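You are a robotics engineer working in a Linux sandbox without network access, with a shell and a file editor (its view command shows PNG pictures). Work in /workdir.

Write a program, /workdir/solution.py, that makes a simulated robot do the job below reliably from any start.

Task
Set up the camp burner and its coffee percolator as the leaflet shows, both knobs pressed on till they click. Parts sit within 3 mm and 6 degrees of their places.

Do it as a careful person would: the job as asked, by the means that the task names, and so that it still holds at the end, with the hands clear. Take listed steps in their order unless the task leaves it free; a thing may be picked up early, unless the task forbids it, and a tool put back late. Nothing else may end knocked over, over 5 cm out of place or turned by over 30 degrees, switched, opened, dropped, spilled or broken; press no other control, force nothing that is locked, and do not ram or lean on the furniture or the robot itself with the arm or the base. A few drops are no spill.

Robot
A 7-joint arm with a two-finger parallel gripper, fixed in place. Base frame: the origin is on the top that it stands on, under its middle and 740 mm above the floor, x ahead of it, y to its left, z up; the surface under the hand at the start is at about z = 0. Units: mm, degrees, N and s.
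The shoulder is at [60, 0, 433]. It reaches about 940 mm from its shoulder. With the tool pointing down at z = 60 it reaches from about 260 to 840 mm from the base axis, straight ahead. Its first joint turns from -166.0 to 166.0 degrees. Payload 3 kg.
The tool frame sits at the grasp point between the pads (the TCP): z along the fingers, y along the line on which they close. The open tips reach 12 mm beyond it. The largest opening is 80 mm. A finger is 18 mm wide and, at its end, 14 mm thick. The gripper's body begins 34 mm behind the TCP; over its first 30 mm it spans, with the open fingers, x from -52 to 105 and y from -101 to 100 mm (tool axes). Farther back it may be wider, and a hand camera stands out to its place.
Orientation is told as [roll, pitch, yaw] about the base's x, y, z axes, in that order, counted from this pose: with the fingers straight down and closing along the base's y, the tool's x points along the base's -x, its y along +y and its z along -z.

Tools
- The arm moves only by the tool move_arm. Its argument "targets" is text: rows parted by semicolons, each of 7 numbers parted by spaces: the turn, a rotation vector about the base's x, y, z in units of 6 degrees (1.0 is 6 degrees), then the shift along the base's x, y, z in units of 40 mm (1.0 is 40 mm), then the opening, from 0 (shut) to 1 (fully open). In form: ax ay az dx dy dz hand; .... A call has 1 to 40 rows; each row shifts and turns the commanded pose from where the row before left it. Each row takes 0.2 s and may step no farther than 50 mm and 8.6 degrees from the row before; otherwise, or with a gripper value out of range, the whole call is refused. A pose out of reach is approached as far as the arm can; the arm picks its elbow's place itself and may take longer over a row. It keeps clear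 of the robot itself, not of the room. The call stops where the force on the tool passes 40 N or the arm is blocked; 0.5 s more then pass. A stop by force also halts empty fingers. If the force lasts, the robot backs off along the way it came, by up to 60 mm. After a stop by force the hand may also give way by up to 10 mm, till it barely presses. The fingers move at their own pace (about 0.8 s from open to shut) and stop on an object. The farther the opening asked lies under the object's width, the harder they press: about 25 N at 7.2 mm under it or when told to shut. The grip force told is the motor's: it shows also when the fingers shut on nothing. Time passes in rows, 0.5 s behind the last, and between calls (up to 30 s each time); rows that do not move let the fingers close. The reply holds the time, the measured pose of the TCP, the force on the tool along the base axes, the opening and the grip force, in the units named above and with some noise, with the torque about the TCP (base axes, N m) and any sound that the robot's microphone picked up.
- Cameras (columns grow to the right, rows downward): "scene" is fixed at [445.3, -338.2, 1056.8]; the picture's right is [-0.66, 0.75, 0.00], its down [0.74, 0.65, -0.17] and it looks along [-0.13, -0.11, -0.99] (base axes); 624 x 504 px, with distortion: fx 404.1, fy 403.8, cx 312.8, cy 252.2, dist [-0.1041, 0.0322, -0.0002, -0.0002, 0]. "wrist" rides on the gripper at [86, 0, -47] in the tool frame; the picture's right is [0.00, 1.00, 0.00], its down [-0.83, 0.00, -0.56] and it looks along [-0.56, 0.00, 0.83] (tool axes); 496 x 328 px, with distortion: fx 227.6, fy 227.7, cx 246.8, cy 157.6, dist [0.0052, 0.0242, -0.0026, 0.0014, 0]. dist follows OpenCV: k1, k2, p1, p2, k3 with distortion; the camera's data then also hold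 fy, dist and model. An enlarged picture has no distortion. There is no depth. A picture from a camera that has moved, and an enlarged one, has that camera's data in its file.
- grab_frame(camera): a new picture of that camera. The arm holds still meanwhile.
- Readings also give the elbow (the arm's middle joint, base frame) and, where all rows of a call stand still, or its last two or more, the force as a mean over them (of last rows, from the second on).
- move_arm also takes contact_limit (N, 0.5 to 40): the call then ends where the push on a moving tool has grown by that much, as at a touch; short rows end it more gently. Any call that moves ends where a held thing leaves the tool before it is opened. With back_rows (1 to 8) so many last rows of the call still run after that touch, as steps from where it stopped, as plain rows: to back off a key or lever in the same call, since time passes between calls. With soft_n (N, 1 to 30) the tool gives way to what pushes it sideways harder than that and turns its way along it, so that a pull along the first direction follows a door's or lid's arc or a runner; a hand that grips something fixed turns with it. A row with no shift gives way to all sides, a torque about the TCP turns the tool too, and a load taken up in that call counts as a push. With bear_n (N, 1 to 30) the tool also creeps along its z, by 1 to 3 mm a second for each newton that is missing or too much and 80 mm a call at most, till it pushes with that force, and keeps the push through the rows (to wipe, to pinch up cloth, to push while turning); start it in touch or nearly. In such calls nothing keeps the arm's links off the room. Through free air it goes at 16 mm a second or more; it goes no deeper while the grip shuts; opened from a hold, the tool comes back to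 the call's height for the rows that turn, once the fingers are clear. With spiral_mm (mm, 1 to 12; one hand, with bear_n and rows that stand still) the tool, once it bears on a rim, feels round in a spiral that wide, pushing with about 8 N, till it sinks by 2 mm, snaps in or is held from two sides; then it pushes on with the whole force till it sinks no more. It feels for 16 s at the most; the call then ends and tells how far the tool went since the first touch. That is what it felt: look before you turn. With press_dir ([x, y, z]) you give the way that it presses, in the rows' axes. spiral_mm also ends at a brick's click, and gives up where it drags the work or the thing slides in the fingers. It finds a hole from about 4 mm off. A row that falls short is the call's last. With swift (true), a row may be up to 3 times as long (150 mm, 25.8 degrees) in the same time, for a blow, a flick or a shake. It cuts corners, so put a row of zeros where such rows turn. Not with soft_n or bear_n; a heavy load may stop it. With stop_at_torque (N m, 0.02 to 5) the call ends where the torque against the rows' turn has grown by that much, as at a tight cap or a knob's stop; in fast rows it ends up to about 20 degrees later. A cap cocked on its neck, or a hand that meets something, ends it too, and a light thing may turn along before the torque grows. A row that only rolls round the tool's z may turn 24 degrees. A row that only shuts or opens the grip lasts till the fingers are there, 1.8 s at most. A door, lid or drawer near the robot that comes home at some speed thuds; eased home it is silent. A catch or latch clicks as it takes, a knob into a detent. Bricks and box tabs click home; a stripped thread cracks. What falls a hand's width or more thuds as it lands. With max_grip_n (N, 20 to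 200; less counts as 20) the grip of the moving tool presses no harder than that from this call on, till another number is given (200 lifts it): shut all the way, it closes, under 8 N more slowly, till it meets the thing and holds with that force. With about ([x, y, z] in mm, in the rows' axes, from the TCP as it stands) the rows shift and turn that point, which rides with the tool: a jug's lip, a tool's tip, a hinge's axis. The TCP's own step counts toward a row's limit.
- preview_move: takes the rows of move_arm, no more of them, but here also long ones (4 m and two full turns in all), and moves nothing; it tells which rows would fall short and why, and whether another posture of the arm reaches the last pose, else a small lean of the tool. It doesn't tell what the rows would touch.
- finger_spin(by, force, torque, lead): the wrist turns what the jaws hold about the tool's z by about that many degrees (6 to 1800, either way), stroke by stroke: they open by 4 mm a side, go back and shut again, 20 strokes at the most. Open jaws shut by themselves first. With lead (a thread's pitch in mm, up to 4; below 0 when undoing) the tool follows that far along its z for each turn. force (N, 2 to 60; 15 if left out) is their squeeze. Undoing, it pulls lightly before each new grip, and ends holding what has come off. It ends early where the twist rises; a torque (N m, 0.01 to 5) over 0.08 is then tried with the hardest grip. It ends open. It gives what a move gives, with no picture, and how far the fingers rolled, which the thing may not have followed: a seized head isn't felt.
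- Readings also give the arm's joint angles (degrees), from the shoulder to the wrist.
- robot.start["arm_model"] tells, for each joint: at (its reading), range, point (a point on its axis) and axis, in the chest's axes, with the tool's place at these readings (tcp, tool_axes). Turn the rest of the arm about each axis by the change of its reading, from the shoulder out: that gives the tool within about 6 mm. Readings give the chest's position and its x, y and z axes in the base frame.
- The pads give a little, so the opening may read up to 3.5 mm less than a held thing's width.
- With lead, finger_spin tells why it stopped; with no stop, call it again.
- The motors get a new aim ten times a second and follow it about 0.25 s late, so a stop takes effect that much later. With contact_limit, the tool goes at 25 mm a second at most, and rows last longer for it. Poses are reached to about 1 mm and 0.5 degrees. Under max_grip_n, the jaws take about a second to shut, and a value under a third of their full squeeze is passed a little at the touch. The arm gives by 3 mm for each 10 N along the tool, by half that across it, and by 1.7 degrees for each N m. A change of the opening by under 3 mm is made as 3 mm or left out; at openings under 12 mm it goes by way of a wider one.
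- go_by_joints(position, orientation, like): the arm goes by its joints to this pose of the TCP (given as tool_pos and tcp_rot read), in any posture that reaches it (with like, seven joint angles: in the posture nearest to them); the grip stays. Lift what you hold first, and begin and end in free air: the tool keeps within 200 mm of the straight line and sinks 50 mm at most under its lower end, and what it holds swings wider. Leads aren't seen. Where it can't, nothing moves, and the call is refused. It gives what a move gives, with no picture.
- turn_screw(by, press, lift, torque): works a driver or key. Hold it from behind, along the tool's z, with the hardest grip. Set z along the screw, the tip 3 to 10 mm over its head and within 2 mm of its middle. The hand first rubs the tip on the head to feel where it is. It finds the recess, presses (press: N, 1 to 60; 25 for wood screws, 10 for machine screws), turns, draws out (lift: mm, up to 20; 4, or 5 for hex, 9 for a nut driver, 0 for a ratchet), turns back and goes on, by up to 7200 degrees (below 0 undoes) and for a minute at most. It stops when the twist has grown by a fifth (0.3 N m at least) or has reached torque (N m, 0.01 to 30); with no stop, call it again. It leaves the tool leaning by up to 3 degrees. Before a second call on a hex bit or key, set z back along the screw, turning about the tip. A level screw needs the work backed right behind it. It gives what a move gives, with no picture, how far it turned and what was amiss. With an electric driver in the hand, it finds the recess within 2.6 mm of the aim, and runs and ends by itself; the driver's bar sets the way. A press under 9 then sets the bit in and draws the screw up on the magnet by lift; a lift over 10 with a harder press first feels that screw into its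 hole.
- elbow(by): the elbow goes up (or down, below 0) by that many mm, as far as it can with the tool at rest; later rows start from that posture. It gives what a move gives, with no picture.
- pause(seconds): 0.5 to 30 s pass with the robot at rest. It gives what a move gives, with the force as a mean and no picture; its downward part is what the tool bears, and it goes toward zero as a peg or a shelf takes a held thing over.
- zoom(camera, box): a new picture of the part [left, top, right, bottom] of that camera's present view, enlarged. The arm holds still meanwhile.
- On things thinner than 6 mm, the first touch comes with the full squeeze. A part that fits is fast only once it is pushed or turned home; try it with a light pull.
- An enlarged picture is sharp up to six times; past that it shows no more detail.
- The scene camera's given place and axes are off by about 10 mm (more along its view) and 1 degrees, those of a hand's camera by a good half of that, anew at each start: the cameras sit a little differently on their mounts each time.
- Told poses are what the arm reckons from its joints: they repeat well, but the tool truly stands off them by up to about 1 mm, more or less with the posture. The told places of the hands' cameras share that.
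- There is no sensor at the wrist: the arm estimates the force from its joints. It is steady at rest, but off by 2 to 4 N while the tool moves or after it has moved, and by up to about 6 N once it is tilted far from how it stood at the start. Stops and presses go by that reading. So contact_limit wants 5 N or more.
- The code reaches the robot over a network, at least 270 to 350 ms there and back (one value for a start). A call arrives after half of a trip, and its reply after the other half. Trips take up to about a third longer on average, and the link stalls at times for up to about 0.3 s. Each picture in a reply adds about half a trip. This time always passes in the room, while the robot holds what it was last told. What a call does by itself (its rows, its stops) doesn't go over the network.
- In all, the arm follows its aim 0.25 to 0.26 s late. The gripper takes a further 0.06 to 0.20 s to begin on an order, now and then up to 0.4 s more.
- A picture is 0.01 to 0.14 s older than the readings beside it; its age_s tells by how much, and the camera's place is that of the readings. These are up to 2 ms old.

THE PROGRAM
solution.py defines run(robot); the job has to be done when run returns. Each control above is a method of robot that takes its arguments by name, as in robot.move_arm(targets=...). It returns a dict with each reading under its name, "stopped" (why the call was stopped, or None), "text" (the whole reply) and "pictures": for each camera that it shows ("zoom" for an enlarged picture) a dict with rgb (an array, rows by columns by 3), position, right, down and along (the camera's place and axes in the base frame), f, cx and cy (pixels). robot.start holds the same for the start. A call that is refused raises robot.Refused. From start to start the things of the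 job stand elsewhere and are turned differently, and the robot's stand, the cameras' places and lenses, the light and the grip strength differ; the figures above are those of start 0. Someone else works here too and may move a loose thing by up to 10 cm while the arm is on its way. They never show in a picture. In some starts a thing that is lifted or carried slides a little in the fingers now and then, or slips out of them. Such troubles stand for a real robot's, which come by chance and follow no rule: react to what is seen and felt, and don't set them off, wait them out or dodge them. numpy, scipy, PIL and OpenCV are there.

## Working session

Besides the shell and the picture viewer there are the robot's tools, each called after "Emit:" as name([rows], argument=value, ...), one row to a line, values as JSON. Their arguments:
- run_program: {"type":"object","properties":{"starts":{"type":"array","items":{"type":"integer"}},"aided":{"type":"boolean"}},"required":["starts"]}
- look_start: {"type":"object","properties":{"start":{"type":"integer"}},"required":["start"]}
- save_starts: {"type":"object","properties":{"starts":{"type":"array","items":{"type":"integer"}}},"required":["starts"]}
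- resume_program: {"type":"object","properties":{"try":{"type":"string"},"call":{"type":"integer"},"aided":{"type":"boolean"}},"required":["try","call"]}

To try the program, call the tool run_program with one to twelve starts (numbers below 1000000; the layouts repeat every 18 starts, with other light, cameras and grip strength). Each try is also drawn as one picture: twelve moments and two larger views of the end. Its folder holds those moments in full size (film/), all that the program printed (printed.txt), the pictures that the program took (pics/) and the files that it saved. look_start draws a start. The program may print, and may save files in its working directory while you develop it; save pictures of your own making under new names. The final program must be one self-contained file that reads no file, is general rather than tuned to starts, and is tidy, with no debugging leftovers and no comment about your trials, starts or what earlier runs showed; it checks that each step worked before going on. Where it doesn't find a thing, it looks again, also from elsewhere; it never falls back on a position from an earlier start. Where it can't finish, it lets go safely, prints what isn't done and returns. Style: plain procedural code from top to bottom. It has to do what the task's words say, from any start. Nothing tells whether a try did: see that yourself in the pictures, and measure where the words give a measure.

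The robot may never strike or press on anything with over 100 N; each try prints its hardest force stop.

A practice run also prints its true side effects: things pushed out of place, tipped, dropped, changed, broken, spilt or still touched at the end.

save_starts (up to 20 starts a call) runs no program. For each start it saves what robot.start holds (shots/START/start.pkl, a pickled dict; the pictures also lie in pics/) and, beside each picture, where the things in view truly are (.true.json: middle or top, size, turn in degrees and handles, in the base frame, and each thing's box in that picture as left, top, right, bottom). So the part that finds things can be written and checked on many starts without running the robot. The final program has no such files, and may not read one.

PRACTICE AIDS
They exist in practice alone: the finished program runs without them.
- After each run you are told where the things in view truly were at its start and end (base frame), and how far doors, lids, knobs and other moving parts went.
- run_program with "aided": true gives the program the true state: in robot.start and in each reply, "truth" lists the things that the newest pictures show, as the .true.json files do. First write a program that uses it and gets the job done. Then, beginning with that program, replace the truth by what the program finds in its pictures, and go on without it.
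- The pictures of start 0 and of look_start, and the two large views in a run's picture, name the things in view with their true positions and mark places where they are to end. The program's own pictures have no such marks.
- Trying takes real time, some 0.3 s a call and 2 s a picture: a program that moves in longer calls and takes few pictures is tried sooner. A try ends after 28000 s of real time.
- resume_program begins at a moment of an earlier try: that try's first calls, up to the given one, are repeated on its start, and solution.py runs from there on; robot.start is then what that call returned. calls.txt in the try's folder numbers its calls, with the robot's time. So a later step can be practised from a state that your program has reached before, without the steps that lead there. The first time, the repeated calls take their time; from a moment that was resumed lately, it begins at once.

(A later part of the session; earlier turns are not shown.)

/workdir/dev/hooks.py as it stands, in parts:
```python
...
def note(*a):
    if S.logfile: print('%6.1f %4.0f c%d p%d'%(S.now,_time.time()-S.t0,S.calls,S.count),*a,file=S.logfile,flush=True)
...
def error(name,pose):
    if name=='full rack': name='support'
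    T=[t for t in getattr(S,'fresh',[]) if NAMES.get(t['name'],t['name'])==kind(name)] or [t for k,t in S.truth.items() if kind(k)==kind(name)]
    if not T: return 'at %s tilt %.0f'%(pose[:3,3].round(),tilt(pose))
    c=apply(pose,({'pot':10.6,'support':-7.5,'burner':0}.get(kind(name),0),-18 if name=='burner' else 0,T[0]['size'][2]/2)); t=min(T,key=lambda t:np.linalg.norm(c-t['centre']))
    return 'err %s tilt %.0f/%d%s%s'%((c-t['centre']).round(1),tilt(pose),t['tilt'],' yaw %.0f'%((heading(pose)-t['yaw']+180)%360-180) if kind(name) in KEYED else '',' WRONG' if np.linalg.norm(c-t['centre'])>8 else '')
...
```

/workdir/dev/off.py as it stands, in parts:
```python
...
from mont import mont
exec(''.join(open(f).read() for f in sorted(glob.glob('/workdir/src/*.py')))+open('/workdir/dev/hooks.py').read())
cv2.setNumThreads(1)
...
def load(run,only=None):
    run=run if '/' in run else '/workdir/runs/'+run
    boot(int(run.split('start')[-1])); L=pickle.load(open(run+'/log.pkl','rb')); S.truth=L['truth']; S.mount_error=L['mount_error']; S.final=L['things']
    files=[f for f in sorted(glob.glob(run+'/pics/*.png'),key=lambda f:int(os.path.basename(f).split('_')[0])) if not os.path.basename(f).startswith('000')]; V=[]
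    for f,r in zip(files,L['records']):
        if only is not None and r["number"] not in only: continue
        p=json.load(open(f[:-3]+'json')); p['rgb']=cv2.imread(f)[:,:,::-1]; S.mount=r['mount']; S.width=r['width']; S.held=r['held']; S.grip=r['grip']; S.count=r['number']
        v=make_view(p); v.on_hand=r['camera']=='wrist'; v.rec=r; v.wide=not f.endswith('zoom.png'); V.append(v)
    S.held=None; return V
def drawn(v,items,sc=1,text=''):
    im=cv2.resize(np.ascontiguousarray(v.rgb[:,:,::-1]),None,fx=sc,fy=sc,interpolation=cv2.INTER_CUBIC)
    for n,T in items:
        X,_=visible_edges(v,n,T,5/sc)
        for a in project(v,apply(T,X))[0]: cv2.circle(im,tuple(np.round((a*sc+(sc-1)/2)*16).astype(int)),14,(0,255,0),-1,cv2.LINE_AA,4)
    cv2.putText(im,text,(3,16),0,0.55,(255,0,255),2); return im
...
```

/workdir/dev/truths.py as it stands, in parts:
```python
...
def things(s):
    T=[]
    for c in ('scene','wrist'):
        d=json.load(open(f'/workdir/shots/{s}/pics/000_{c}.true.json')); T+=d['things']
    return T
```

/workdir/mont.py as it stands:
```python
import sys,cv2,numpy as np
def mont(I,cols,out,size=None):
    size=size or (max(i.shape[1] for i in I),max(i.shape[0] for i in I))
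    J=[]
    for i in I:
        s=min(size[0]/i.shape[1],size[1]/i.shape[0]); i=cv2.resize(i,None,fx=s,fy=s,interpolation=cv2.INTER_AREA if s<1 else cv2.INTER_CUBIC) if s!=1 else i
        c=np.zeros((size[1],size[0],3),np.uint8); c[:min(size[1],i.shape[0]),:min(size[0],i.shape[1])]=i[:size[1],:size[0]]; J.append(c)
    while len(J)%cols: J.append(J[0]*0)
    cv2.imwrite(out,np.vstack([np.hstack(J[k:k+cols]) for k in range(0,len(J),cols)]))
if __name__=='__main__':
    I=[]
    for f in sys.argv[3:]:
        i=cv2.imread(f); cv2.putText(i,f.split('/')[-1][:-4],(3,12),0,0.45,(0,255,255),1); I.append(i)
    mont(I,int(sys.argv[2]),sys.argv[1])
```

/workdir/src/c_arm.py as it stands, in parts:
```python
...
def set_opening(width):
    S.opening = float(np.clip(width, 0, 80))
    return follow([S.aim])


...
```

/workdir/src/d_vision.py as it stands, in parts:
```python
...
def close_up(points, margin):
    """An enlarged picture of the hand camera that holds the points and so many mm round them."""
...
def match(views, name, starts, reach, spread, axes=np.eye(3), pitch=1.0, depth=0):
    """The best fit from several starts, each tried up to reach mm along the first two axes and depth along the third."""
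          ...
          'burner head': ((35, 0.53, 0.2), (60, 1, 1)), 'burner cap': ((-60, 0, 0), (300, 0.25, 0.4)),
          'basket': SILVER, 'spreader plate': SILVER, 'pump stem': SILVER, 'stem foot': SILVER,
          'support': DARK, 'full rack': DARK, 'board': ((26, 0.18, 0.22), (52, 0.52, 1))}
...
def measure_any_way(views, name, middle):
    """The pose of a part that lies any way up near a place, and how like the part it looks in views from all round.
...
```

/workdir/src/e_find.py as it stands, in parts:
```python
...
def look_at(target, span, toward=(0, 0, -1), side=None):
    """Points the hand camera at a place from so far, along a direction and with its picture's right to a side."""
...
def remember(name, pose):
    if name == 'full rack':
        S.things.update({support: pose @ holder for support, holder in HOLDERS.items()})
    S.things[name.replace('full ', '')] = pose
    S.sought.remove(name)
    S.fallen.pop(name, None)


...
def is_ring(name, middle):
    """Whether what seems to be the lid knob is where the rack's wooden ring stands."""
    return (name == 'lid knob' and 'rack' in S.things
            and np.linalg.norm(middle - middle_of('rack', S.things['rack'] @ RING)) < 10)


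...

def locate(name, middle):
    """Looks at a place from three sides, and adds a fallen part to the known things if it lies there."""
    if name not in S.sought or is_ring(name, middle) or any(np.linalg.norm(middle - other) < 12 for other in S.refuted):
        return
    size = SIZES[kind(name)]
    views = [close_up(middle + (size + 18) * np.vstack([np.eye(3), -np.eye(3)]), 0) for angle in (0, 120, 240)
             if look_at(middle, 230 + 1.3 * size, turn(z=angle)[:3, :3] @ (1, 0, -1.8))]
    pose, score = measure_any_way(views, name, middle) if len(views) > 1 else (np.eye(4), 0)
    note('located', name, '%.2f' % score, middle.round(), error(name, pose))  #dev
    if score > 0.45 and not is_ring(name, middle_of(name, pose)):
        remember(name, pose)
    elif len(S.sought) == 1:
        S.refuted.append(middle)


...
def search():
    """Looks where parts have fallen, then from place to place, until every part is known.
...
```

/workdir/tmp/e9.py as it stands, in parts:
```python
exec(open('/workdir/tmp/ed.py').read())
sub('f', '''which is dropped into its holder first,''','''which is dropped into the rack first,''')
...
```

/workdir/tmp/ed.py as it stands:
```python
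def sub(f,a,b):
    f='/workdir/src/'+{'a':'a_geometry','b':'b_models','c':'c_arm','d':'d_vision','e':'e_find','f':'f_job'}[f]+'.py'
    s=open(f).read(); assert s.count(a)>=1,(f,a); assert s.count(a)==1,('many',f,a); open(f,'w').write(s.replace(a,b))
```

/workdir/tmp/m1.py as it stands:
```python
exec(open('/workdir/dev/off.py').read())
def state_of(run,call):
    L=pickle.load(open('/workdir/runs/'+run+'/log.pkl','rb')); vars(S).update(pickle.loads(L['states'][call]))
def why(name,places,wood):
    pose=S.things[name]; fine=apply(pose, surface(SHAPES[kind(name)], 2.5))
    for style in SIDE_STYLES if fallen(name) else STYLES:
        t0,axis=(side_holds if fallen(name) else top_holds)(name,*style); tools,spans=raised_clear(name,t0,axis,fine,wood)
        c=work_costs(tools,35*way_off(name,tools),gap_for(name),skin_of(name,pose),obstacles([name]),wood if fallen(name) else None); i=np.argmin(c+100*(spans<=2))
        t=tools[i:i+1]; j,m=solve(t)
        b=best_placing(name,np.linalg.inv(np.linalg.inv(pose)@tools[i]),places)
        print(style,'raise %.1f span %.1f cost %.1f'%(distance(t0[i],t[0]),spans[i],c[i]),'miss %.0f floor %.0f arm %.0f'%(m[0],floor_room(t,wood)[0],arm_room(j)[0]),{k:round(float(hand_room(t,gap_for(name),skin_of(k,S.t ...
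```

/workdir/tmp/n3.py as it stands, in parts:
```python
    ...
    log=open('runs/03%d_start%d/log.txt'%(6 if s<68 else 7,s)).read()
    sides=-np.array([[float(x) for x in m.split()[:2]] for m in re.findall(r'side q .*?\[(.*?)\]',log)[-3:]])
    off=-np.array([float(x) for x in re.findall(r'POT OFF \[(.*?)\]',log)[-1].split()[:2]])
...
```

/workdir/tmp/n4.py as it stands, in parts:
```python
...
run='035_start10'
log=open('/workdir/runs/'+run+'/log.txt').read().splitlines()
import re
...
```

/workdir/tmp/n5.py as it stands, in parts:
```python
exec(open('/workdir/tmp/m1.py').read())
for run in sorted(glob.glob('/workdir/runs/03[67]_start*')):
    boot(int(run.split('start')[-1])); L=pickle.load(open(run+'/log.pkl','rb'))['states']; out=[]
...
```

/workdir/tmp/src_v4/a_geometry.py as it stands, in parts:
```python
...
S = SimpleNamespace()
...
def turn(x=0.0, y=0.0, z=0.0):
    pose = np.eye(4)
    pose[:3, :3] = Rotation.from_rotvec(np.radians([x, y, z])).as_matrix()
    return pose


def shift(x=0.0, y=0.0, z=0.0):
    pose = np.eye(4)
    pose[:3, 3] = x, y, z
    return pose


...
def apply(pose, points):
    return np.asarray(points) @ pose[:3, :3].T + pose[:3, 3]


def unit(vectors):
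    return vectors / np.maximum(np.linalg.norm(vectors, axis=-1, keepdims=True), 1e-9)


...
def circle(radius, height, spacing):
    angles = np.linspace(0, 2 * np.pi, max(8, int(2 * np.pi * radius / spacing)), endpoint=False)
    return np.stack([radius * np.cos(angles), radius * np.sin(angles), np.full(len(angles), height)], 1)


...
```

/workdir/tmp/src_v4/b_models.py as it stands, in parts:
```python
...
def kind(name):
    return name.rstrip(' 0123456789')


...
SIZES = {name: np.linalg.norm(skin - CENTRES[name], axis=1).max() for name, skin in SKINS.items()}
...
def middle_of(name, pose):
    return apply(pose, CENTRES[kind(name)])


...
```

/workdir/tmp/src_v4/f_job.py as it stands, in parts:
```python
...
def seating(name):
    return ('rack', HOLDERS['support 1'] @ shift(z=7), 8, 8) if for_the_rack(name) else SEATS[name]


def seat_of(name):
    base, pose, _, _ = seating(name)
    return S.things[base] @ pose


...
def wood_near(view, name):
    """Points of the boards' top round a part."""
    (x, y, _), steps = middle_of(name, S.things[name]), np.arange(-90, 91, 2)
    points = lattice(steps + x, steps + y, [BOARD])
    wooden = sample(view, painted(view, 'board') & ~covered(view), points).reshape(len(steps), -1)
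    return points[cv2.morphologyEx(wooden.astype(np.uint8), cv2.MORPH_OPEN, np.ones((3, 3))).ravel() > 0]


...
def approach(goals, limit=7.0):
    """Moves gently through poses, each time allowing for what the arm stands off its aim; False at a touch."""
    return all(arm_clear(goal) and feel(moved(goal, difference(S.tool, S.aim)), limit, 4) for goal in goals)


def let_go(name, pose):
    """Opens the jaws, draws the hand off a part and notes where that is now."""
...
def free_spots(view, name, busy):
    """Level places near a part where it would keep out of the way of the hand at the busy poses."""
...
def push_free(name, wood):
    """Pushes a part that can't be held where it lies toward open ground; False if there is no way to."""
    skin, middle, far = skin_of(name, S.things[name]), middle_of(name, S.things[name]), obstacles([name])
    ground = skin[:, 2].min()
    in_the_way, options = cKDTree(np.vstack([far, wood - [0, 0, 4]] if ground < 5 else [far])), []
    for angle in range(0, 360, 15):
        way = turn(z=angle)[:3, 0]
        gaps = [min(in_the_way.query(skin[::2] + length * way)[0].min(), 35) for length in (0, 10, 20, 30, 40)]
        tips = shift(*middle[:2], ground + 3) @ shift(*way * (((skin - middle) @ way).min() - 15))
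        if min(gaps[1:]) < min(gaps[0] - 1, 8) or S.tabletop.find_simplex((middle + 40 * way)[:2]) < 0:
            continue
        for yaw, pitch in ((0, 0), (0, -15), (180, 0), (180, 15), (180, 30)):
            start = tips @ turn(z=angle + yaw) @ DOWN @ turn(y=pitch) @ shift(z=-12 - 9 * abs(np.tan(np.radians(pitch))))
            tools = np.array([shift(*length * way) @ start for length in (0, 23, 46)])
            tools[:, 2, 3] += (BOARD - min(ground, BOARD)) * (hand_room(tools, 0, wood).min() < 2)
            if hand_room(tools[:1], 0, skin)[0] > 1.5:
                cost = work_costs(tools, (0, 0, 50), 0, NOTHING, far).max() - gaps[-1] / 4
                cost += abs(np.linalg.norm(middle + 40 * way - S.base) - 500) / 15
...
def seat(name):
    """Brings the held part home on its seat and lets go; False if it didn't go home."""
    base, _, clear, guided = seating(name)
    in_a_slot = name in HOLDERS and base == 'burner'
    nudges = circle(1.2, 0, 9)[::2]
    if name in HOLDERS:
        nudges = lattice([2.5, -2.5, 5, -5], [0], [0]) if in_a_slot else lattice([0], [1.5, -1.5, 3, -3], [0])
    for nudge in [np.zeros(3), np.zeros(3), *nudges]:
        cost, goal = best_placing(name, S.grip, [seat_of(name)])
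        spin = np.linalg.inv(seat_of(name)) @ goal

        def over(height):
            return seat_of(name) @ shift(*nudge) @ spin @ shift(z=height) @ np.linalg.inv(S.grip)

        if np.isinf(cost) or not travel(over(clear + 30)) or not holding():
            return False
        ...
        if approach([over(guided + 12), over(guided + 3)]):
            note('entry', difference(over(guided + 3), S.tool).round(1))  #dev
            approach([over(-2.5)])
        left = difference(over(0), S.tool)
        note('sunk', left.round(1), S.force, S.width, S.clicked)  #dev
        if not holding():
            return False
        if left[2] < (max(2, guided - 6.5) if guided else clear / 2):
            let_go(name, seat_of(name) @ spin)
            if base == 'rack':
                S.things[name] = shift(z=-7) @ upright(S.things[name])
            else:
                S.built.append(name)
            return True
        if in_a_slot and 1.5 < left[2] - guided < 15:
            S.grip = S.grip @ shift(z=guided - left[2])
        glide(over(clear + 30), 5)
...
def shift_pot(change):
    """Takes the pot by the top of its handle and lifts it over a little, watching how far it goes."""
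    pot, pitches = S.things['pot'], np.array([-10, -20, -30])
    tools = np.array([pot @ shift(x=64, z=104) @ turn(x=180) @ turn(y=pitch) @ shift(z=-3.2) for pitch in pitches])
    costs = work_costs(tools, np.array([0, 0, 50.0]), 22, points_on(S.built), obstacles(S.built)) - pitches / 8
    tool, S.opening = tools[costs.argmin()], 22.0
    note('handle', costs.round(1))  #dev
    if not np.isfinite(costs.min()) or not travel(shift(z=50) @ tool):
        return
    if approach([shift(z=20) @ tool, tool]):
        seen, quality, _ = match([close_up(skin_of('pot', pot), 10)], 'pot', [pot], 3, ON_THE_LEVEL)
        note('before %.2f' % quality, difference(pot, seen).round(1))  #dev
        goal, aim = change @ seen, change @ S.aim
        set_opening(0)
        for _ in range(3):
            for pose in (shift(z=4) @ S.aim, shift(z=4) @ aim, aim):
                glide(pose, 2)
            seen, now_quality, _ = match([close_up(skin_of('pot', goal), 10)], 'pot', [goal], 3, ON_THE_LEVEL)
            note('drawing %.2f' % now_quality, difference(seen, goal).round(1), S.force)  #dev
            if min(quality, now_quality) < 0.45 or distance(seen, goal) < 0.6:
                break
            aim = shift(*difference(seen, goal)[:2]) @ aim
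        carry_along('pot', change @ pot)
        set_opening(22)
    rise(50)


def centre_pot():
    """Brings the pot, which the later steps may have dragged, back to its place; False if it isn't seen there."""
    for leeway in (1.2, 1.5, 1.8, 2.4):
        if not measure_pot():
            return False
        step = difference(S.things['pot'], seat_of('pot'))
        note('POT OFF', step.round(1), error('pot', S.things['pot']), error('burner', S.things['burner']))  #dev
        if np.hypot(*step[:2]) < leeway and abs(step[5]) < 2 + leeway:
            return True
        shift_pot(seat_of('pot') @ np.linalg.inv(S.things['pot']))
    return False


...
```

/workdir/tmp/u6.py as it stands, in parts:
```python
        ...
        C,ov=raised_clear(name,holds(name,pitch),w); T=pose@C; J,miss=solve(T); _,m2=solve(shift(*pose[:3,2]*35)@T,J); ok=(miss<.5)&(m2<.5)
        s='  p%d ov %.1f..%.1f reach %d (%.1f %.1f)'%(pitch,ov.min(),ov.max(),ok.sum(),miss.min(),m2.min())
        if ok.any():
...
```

```bash
cd /workdir && cat > tmp/w6.py <<'E'
import sys; sys.path.insert(0,'/workdir/dev')
from off import *
import re
for r in sorted(glob.glob('/workdir/runs/03[67]_start*')+glob.glob('/workdir/runs/041_start*')):
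    L=pickle.load(open(r+'/log.pkl','rb')); log=open(r+'/log.txt').read().splitlines(); out=[]
    def off(c):
        th=pickle.loads(L['states'][c])['things']; return (th['pot'][:2,3]-th['burner'][:2,3])
    seen=False
    for l in log:
        m=re.match(r'\s*[\d.]+\s+\d+ c(\d+) p\d+ (.*)',l)
        if not m: continue
        c,s=int(m[1]),m[2]
        if s.startswith('check pot'): seen=True; out.append('chk'+re.sub(r'\s+',' ',re.search(r'\[ *\S+ +\S+',s)[0])+']')
        if seen and s.startswith('target'): out.append(s.split()[1][:3]+'(%.1f %.1f)'%tuple(off(c)))
        if seen and s.startswith('sunk'): out.append('s%s'%re.sub(r'\s+',' ',re.search(r'\[ *\S+ +\S+',s)[0])+']') if 0 else 0
        if s.startswith('POT OFF'): out.append('END(%.1f %.1f)'%tuple(-np.array(re.findall(r'-?[\d.]+',s)[:2],float)))
    print(r[-7:],*out)
E
python3 tmp/w6.py
```

```text
start62 chk[ 0.3 -0.] pot(0.0 0.4) pum(0.0 0.4) pum(0.0 0.4) pot(0.3 0.4) bas(0.3 0.4) pot(0.2 0.1) lid(0.2 0.1) END(0.6 -0.5)
start63 chk[ 0.6 -0.2] pot(1.0 -0.6) pum(1.0 -0.6) bas(1.0 -0.6) pot(0.9 -0.8) lid(0.9 -0.8) END(0.8 -1.1)
start64 chk[ 0.3 -0.4] pot(-0.0 -0.8) pum(-0.0 -0.8) bas(-0.0 -0.8) pot(0.9 -1.4) lid(0.9 -1.4) END(0.9 -0.7)
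start65 chk[-0.8 0.] pot(-0.7 -0.0) pum(-0.7 -0.0) bas(-0.7 -0.0) pot(-1.3 -0.1) lid(-1.3 -0.1) END(-0.8 -1.6) END(0.3 -0.3)
start66 chk[ 0.2 -0.8] pot(0.8 -0.1) pum(0.8 -0.1) bas(0.8 -0.1) pot(1.0 -0.9) lid(1.0 -0.9) END(0.2 -1.5)
start67 chk[ 0.8 -0.2] pot(0.9 0.3) pum(0.9 0.3) bas(0.9 0.3) pot(1.1 0.2) lid(1.1 0.2) END(1.0 -0.5)
start68 chk[ 0.5 0.] pot(0.4 -0.2) pum(0.4 -0.2) bas(0.4 -0.2) pot(0.6 -0.0) lid(0.6 -0.0) END(0.3 0.4)
start69 chk[ 0.4 -0.3] pot(0.3 -0.2) pum(0.3 -0.2) pum(0.3 -0.2) pot(0.3 -0.0) bas(0.3 -0.0) pot(0.7 -0.3) lid(0.7 -0.3) END(1.2 -0.5)
start70 chk[ 0.3 -0.1] pot(0.1 -0.0) pum(0.1 -0.0) bas(0.1 -0.0) pot(-0.6 -1.2) lid(-0.6 -1.2) END(-1.0 -2.0) END(0.2 -0.4)
start71 chk[ 0.6 -0.4] pot(0.6 -0.3) pum(0.6 -0.3) bas(0.6 -0.3) pot(0.6 -0.6) lid(0.6 -0.6) END(1.2 -0.6)
start72 chk[-0.5 -1.3] pot(-0.5 -1.4) pum(-0.5 -1.4) bas(-0.5 -1.4) pot(-1.9 -1.5) lid(-1.9 -1.5) END(-2.1 -2.5) END(0.6 -0.2)
start73 chk[ 1.2 -0.] pot(1.4 0.6) pum(1.4 0.6) bas(1.4 0.6) pot(1.6 0.8) lid(1.6 0.8) END(1.9 0.0) END(-0.7 0.4)
start74 chk[ 0.6 -0.5] pot(0.6 -0.5) pum(0.6 -0.5) bas(0.6 -0.5) pot(1.1 -0.6) lid(1.1 -0.6) END(1.0 -0.8)
start75 chk[ 0.6 1.1] pot(-0.3 0.7) pum(-0.3 0.7) bas(-0.3 0.7) pot(-0.2 0.6) lid(-0.2 0.6) END(0.1 -0.4)
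start76 chk[ 0.6 -0.3] pot(1.1 0.1) pum(1.1 0.1) pum(1.1 0.1) pot(1.1 0.1) bas(1.1 0.1) pot(1.6 -0.6) lid(1.6 -0.6) END(2.3 -0.1) END(1.1 0.3)
start77 chk[ 0.1 0.2] pot(0.3 0.4) pum(0.3 0.4) bas(0.3 0.4) pot(0.1 -0.3) lid(0.1 -0.3) END(-1.4 -1.6) END(0.2 -0.2)
start78 chk[-0.1 -0.2] pot(-0.2 0.1) pum(-0.2 0.1) bas(-0.2 0.1) pot(0.2 -0.2) lid(0.2 -0.2) END(2.2 -1.3) END(0.2 -0.3)
start79 chk[ 0. -0.1] pot(0.2 -0.1) pum(0.2 -0.1) bas(0.2 -0.1) pot(0.4 -0.1) lid(0.4 -0.1) END(1.8 -0.1) END(0.9 1.0)
art1007 chk[ 0.8 -0.3] pot(0.1 -0.2) pum(0.1 -0.2) bas(0.1 -0.2) pot(0.2 -0.4) lid(0.2 -0.4) END(0.7 -0.8)
art1009 chk[-0.5 0.1] pot(-0.4 0.1) pum(-0.4 0.1) bas(-0.4 0.1) pot(-0.2 -0.3) lid(-0.2 -0.3) END(-0.6 -0.2)
start16 chk[-0.5 -1.3] pot(-0.1 -1.3) pum(-0.1 -1.3) pum(-0.1 -1.3) pot(-0.1 -1.4) bas(-0.1 -1.4) pot(-0.1 -1.5) lid(-0.1 -1.5) END(-0.1 -2.8) END(-0.0 -0.2)
start80 chk[-0.4 0.1] pot(-0.4 0.2) pum(-0.4 0.2) bas(-0.4 0.2) pot(0.1 0.1) lid(0.1 0.1) END(-0.0 -2.0) END(0.5 0.0)
start81 chk[ 0.2 0.1] pot(0.4 0.0) pum(0.4 0.0) bas(0.4 0.0) pot(0.3 -0.4) lid(0.3 -0.4) END(0.8 -0.6)
start82 chk[-0. -0.1] pot(-0.4 0.3) pum(-0.4 0.3) bas(-0.4 0.3) pot(-0.0 -0.3) lid(-0.0 -0.3) END(0.1 -0.8)
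start83 chk[ 0.6 -0.8] pot(0.7 -1.3) pum(0.7 -1.3) bas(0.7 -1.3) pot(1.2 -1.1) lid(1.2 -1.1) END(1.3 -1.2) END(0.4 0.2)
start84 chk[ 0.9 -0.6] pot(0.6 -0.3) pum(0.6 -0.3) bas(0.6 -0.3) pot(1.2 -1.0) lid(1.2 -1.0) END(0.9 -2.2) END(-0.6 -1.5) END(-0.2 0.5)
start85 chk[-0.1 0.3] pot(-0.2 0.3) pum(-0.2 0.3) bas(-0.2 0.3) pot(0.2 0.3) lid(0.2 0.3) END(0.7 -0.2)
start86 chk[ 0.3 -0.6]
start87 chk[-0.1 2.1] pot(0.4 0.8) pum(0.4 0.8) bas(0.4 0.8) pot(0.7 0.9) lid(0.7 0.9) END(2.5 1.0) END(0.4 0.5)
start88 chk[ 0.1 -0.9] pot(0.4 -1.2) pum(0.4 -1.2) bas(0.4 -1.2) pot(-0.3 -2.2) lid(-0.3 -2.2) END(0.1 -2.1) END(0.7 0.5)
```

```bash
cd /workdir && cat > tmp/w7.py <<'E'
import sys; sys.path.insert(0,'/workdir/dev')
from off import *
import re
D={}
def vec(s,i=0): return np.array(re.findall(r'-?[\d.]+',re.findall(r'\[(.*?)\]',s)[i]),float)
for r in sorted(glob.glob('/workdir/runs/03[67]_start*')+glob.glob('/workdir/runs/041_start*')):
    L=pickle.load(open(r+'/log.pkl','rb')); log=open(r+'/log.txt').read().splitlines()
    b=L['things']['burner'][:2,3]; u=unit(b-[60,0]); R=np.array([u,[-u[1],u[0]]]); first=True; held=None; last=None
    def add(k,v): D.setdefault(k,[]).append(R@v[:2])
    for l in log:
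        m=re.match(r'\s*[\d.]+\s+\d+ c(\d+) p\d+ (.*)',l)
        if not m: continue
        c,s=int(m[1]),m[2]
        if s.startswith('in hand'): held=kind(s[8:s.index(' q')])
        if s.startswith('entry'): add(held+' entry',vec(s))
        if s.startswith('sunk'): add(held+' sunk',vec(s)); add(held+' force',vec(s,1))
        if s.startswith('pressed'): add(held+' pressed',vec(s))
        if s.startswith('check') and float(s.split(' q ')[1].split()[0])>.45 and first: add(held+' check',vec(s))
        if s.startswith('target') and held in ('pump stem','lid') and s.split()[1]=='pot':
            th=pickle.loads(L['states'][c])['things']; last=th['pot'][:2,3]-th['burner'][:2,3]; add('POT before '+held,last)
        if s.startswith('POT OFF') and first: first=False; add('POT end',-vec(s)); add('POT end - before lid',-vec(s)[:2]-last)
for k,v in D.items(): print('%-24s n%3d radial %5.2f ±%.2f  across %5.2f ±%.2f'%(k,len(v),np.mean(v,0)[0],np.std(v,0)[0],np.mean(v,0)[1],np.std(v,0)[1]))
E
python3 tmp/w7.py | grep -v force
```

```text
gas knob entry           n 31 radial -0.00 ±0.43  across  0.13 ±0.37
gas knob sunk            n 31 radial  0.16 ±0.36  across  0.08 ±0.33
gas knob check           n 57 radial  0.09 ±0.35  across  0.15 ±0.30
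gas knob pressed         n 50 radial  0.11 ±0.40  across  0.01 ±0.35
burner head entry        n 30 radial -0.09 ±0.43  across -0.14 ±0.47
burner head sunk         n 30 radial  0.16 ±0.26  across -0.04 ±0.31
burner head check        n 30 radial  0.14 ±0.33  across  0.00 ±0.36
burner cap entry         n 31 radial  0.03 ±0.30  across  0.09 ±0.36
burner cap sunk          n 31 radial  0.21 ±0.50  across  0.05 ±0.41
burner cap check         n 30 radial  0.05 ±0.50  across  0.07 ±0.40
support entry            n105 radial  0.07 ±0.43  across -0.00 ±0.37
support sunk             n106 radial -0.04 ±0.45  across -0.06 ±0.49
support check            n 90 radial  0.08 ±0.38  across  0.04 ±0.40
pot entry                n 36 radial -0.09 ±0.31  across  0.09 ±0.41
pot sunk                 n 36 radial  0.33 ±0.35  across  0.02 ±0.30
pot check                n 30 radial  0.32 ±0.57  across  0.12 ±0.52
POT before pump stem     n 29 radial  0.35 ±0.61  across  0.13 ±0.42
pump stem entry          n 29 radial -0.09 ±0.34  across -0.07 ±0.38
pump stem sunk           n 29 radial  0.27 ±0.38  across  0.02 ±0.35
pump stem check          n 29 radial -0.04 ±0.46  across -0.09 ±0.54
basket entry             n 29 radial -0.21 ±0.31  across -0.22 ±0.27
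basket sunk              n 29 radial  0.42 ±0.40  across -0.08 ±0.39
basket check             n 29 radial  0.15 ±0.44  across -0.02 ±0.58
spreader plate entry     n 29 radial  0.07 ±0.39  across -0.01 ±0.29
spreader plate sunk      n 29 radial  0.31 ±0.41  across  0.04 ±0.36
spreader plate check     n 29 radial  0.07 ±0.30  across  0.02 ±0.32
POT before lid           n 29 radial  0.71 ±0.68  across  0.08 ±0.67
lid entry                n 29 radial  0.11 ±0.32  across -0.00 ±0.44
lid sunk                 n 29 radial  0.40 ±0.43  across  0.05 ±0.37
lid check                n 29 radial  0.31 ±0.57  across -0.00 ±0.44
lid knob entry           n 29 radial  0.01 ±0.36  across -0.04 ±0.46
lid knob sunk            n 29 radial  0.37 ±0.37  across  0.07 ±0.31
lid knob check           n 58 radial  0.52 ±0.61  across  0.16 ±0.45
lid knob pressed         n 49 radial  0.36 ±0.48  across -0.01 ±0.31
POT end                  n 29 radial  1.34 ±0.74  across  0.03 ±0.90
POT end - before lid     n 29 radial  0.63 ±0.70  across -0.06 ±0.56
```

```bash
cd /workdir && python3 - <<'E'
exec(open('/workdir/tmp/ed.py').read())
sub('f','''    """Brings the held part home on its seat and lets go; False if it didn't go home."""
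    base, _, clear, guided = seating(name)
''','''    """Brings the held part home on its seat and lets go; False if it didn't go home.

    The arm gives outward at each touch and drags the pot along, so that is set down a little inward.
    """
    base, _, clear, guided = seating(name)
    inward = shift(*unit(S.base - S.middle) * (1.2 if name == 'pot' else 0))
''')
sub('f','return seat_of(name) @ shift(*nudge) @ spin','return inward @ seat_of(name) @ shift(*nudge) @ spin')
sub('f','let_go(name, seat_of(name) @ spin)','let_go(name, inward @ seat_of(name) @ spin)')
sub('f','''        goal, aim = change @ seen, change @ S.aim
        set_opening(0)
''','''        approach([seen @ np.linalg.inv(pot) @ tool])
        goal, aim = change @ seen, change @ S.aim
        set_opening(12)
        set_opening(0)
''')
sub('f','for leeway in (1.2, 1.5, 1.8, 2.4):','for leeway in (2.0, 2.0, 2.2, 2.5):')
sub('f','''        tips = shift(*middle[:2], ground + 3) @ shift(*way * (((skin - middle) @ way).min() - 15))
''','''        swath = skin[np.abs(np.cross(way, skin - middle)[:, 2]) < 20]
        tips = shift(*middle[:2], ground + 3) @ shift(*way * (((swath - middle) @ way).min() - 15))
''')
sub('e','''    size = SIZES[kind(name)]
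    views = [close_up(middle + (size + 18) * np.vstack([np.eye(3), -np.eye(3)]), 0) for angle in (0, 120, 240)
             if look_at(middle, 230 + 1.3 * size, turn(z=angle)[:3, :3] @ (1, 0, -1.8))]
    pose, score = measure_any_way(views, name, middle) if len(views) > 1 else (np.eye(4), 0)
    note('located', name, '%.2f' % score, middle.round(), error(name, pose))  #dev
    if score > 0.45 and not is_ring(name, middle_of(name, pose)):
        remember(name, pose)
    elif len(S.sought) == 1:
        S.refuted.append(middle)
''','''    size, box = SIZES[kind(name)], np.vstack([np.eye(3), -np.eye(3)])
    views = [close_up(middle + (size + 18 + around) * box, 0) for angle in (0, 120, 240)
             if look_at(middle, 230 + 1.3 * size, turn(z=angle)[:3, :3] @ (1, 0, -1.8))]
    for place in middle + np.vstack([np.zeros(3), circle(around, 0, 99)[:8 * around]]) if len(views) > 1 else []:
        pose, score = measure_any_way(views, name, place)
        note('located', name, '%.2f' % score, place.round(), error(name, pose))  #dev
        if score > 0.45 and not is_ring(name, middle_of(name, pose)):
            remember(name, pose)
            return
    if len(S.sought) == 1:
        S.refuted.append(middle)
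''')
sub('e','''def locate(name, middle):
    """Looks at a place from three sides, and adds a fallen part to the known things if it lies there."""''','''def locate(name, middle, around=0):
    """Looks at a place from three sides, and adds a fallen part to the known things if it lies there or so far off."""''')
sub('e','''        locate(name, middle)
    for least''','''        locate(name, middle, 28)
    for least''')
E
cat > tmp/w8.py <<'E'
exec(open('/workdir/tmp/m1.py').read())
V=load('041_start86',only=range(95,104)); state_of('041_start86',330)
print([ (v.number,v.wide) for v in V]); view=[v for v in V if v.wide][-1]
name='pump stem'; print(S.things[name].round(2), apply(np.linalg.inv(S.things['leaflet']),apply(S.things[name],[(0,0,0),(0,0,120)])).round())
wood=wood_near(view,name); why(name,[seat_of(name)],wood)
print('spots',len(free_spots(view,name,np.zeros((0,4,4)))))
S.logfile=sys.stdout; travel=lambda g: False
S.tight=True; push_free(name,wood)
cv2.imwrite('/workdir/tmp/m.png',drawn(view,[(name,S.things[name])],2))
E
tail -5 runs/041_start86/log.txt; python3 tmp/w8.py
```

```text
 802.6 1247 c329 p103 travel [566. -19. 268.] 3
 807.3 1252 c332 p105 look pump stem 0.74 at [528.   3.  25.] tilt 100
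 807.3 1255 c332 p105 travel [566. -19. 268.] 3
 811.9 1259 c335 p107 look pump stem 0.75 at [528.   3.  25.] tilt 100
 819.9 1268 c337 p108 END
[(95, False), (96, False), (97, False), (98, False), (99, False), (100, True), (101, False), (102, True), (103, False)]
[[ -0.23   0.16   0.96 528.04]
 [  0.97   0.05   0.22   3.12]
 [ -0.02   0.99  -0.17  25.31]
 [  0.     0.     0.     1.  ]] [[ 17. -43.  25.]
 [134. -22.   5.]]
(-23, 0) raise 4.5 span 19.5 cost inf miss 0 floor 22 arm -4 {'leaflet': 0.0, 'pump stem': 1.4} place inf lean 0 low 82
(-23, 180) raise 1.5 span 18.5 cost inf miss 0 floor 19 arm 11 {'leaflet': 0.0, 'pump stem': 4.0} place inf lean 0 low 82
(-12, 0) raise 0.5 span 19.5 cost inf miss 0 floor 36 arm 5 {'leaflet': 0.0, 'pump stem': 4.0} place inf lean 0 low 82
(-12, 180) raise 0.5 span 18.0 cost inf miss 0 floor 40 arm 15 {'leaflet': 0.0, 'pump stem': 4.0} place inf lean 0 low 82
(0, 0) raise 0.0 span 18.0 cost inf miss 0 floor 41 arm 13 {'leaflet': 0.0, 'pump stem': 4.0} place inf lean 0 low 82
(0, 180) raise 0.0 span 18.0 cost inf miss 0 floor 41 arm 13 {'leaflet': 0.0, 'pump stem': 4.0} place inf lean 0 low 82
(15, 0) raise 0.5 span 18.0 cost inf miss 0 floor 42 arm 15 {'leaflet': 0.0, 'pump stem': 4.0} place inf lean 0 low 82
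(15, 180) raise 0.5 span 19.5 cost inf miss 0 floor 34 arm 2 {'leaflet': 0.0, 'pump stem': 4.0} place inf lean 0 low 82
(30, 0) raise 2.0 span 19.0 cost inf miss 0 floor 29 arm 7 {'leaflet': 0.0, 'pump stem': 4.0} place inf lean 0 low 82
(30, 180) raise 99.0 span 0.0 cost 5.9 miss 0 floor 124 arm 36 {} place inf lean 0 low 82
(40, 0) raise 2.5 span 21.0 cost inf miss 0 floor 17 arm -3 {'leaflet': 0.0, 'pump stem': 4.0} place inf lean 0 low 82
(40, 180) raise 99.0 span 0.0 cost inf miss 65 floor 114 arm 26 {} place inf lean 0 low 82
(48, 0) raise 2.5 span 22.0 cost inf miss 0 floor 7 arm -15 {'leaflet': 0.0, 'pump stem': 4.0} place inf lean 0 low 82
(48, 180) raise 99.0 span 0.0 cost inf miss 140 floor 104 arm 19 {'leaflet': 6.3} place inf lean 0 low 82
spots 12
```

View /workdir/tmp/m.png

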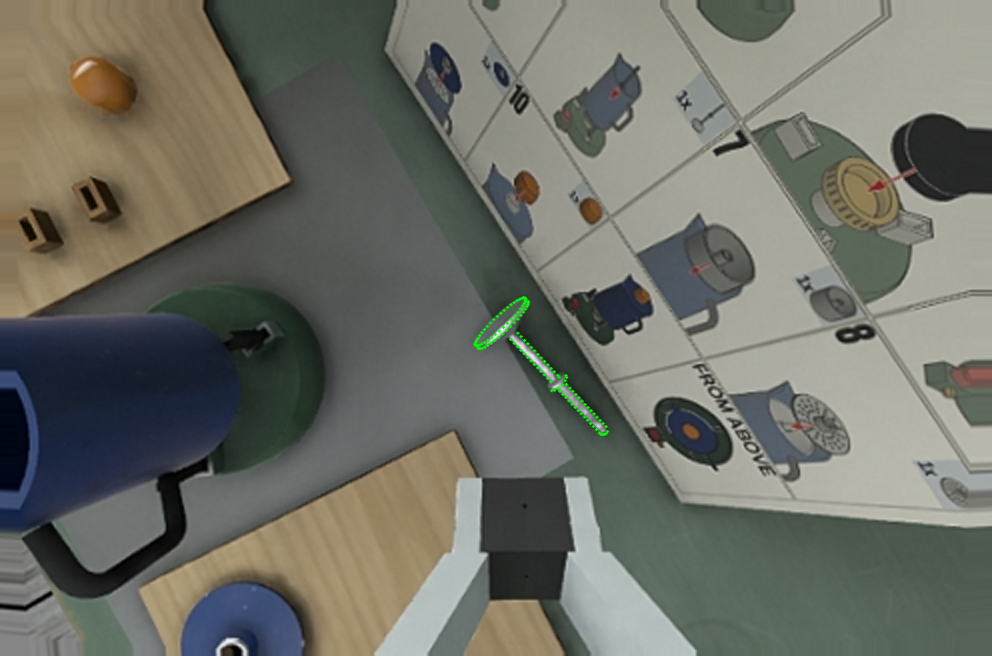

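```bash
cd /workdir && ls && wc -l src/* && cat build.py
```

```text
build.py
dev
lg
mont.py
pics
resume.py
runs
shots
solution.py
src
start0
tmp
tools_sum.py
   95 src/a_geometry.py
  210 src/b_models.py
  289 src/c_arm.py
  418 src/d_vision.py
  252 src/e_find.py
  660 src/f_job.py
 1924 total
#!/usr/bin/env python3
"""build.py final | build.py [dev files...]"""
import sys,glob,re
src=''.join(open(f).read() for f in sorted(glob.glob('/workdir/src/*.py')))
if sys.argv[1:]==['final']:
    src=''.join(l for l in src.splitlines(True) if not l.rstrip().endswith('#dev'))
else:
    src+='\n'+''.join(open('/workdir/dev/'+f).read()+'\n' for f in ['hooks.py']+sys.argv[1:])
open('/workdir/solution.py','w').write(src); compile(src,'solution.py','exec'); print(len(src.splitlines()),'lines')
```

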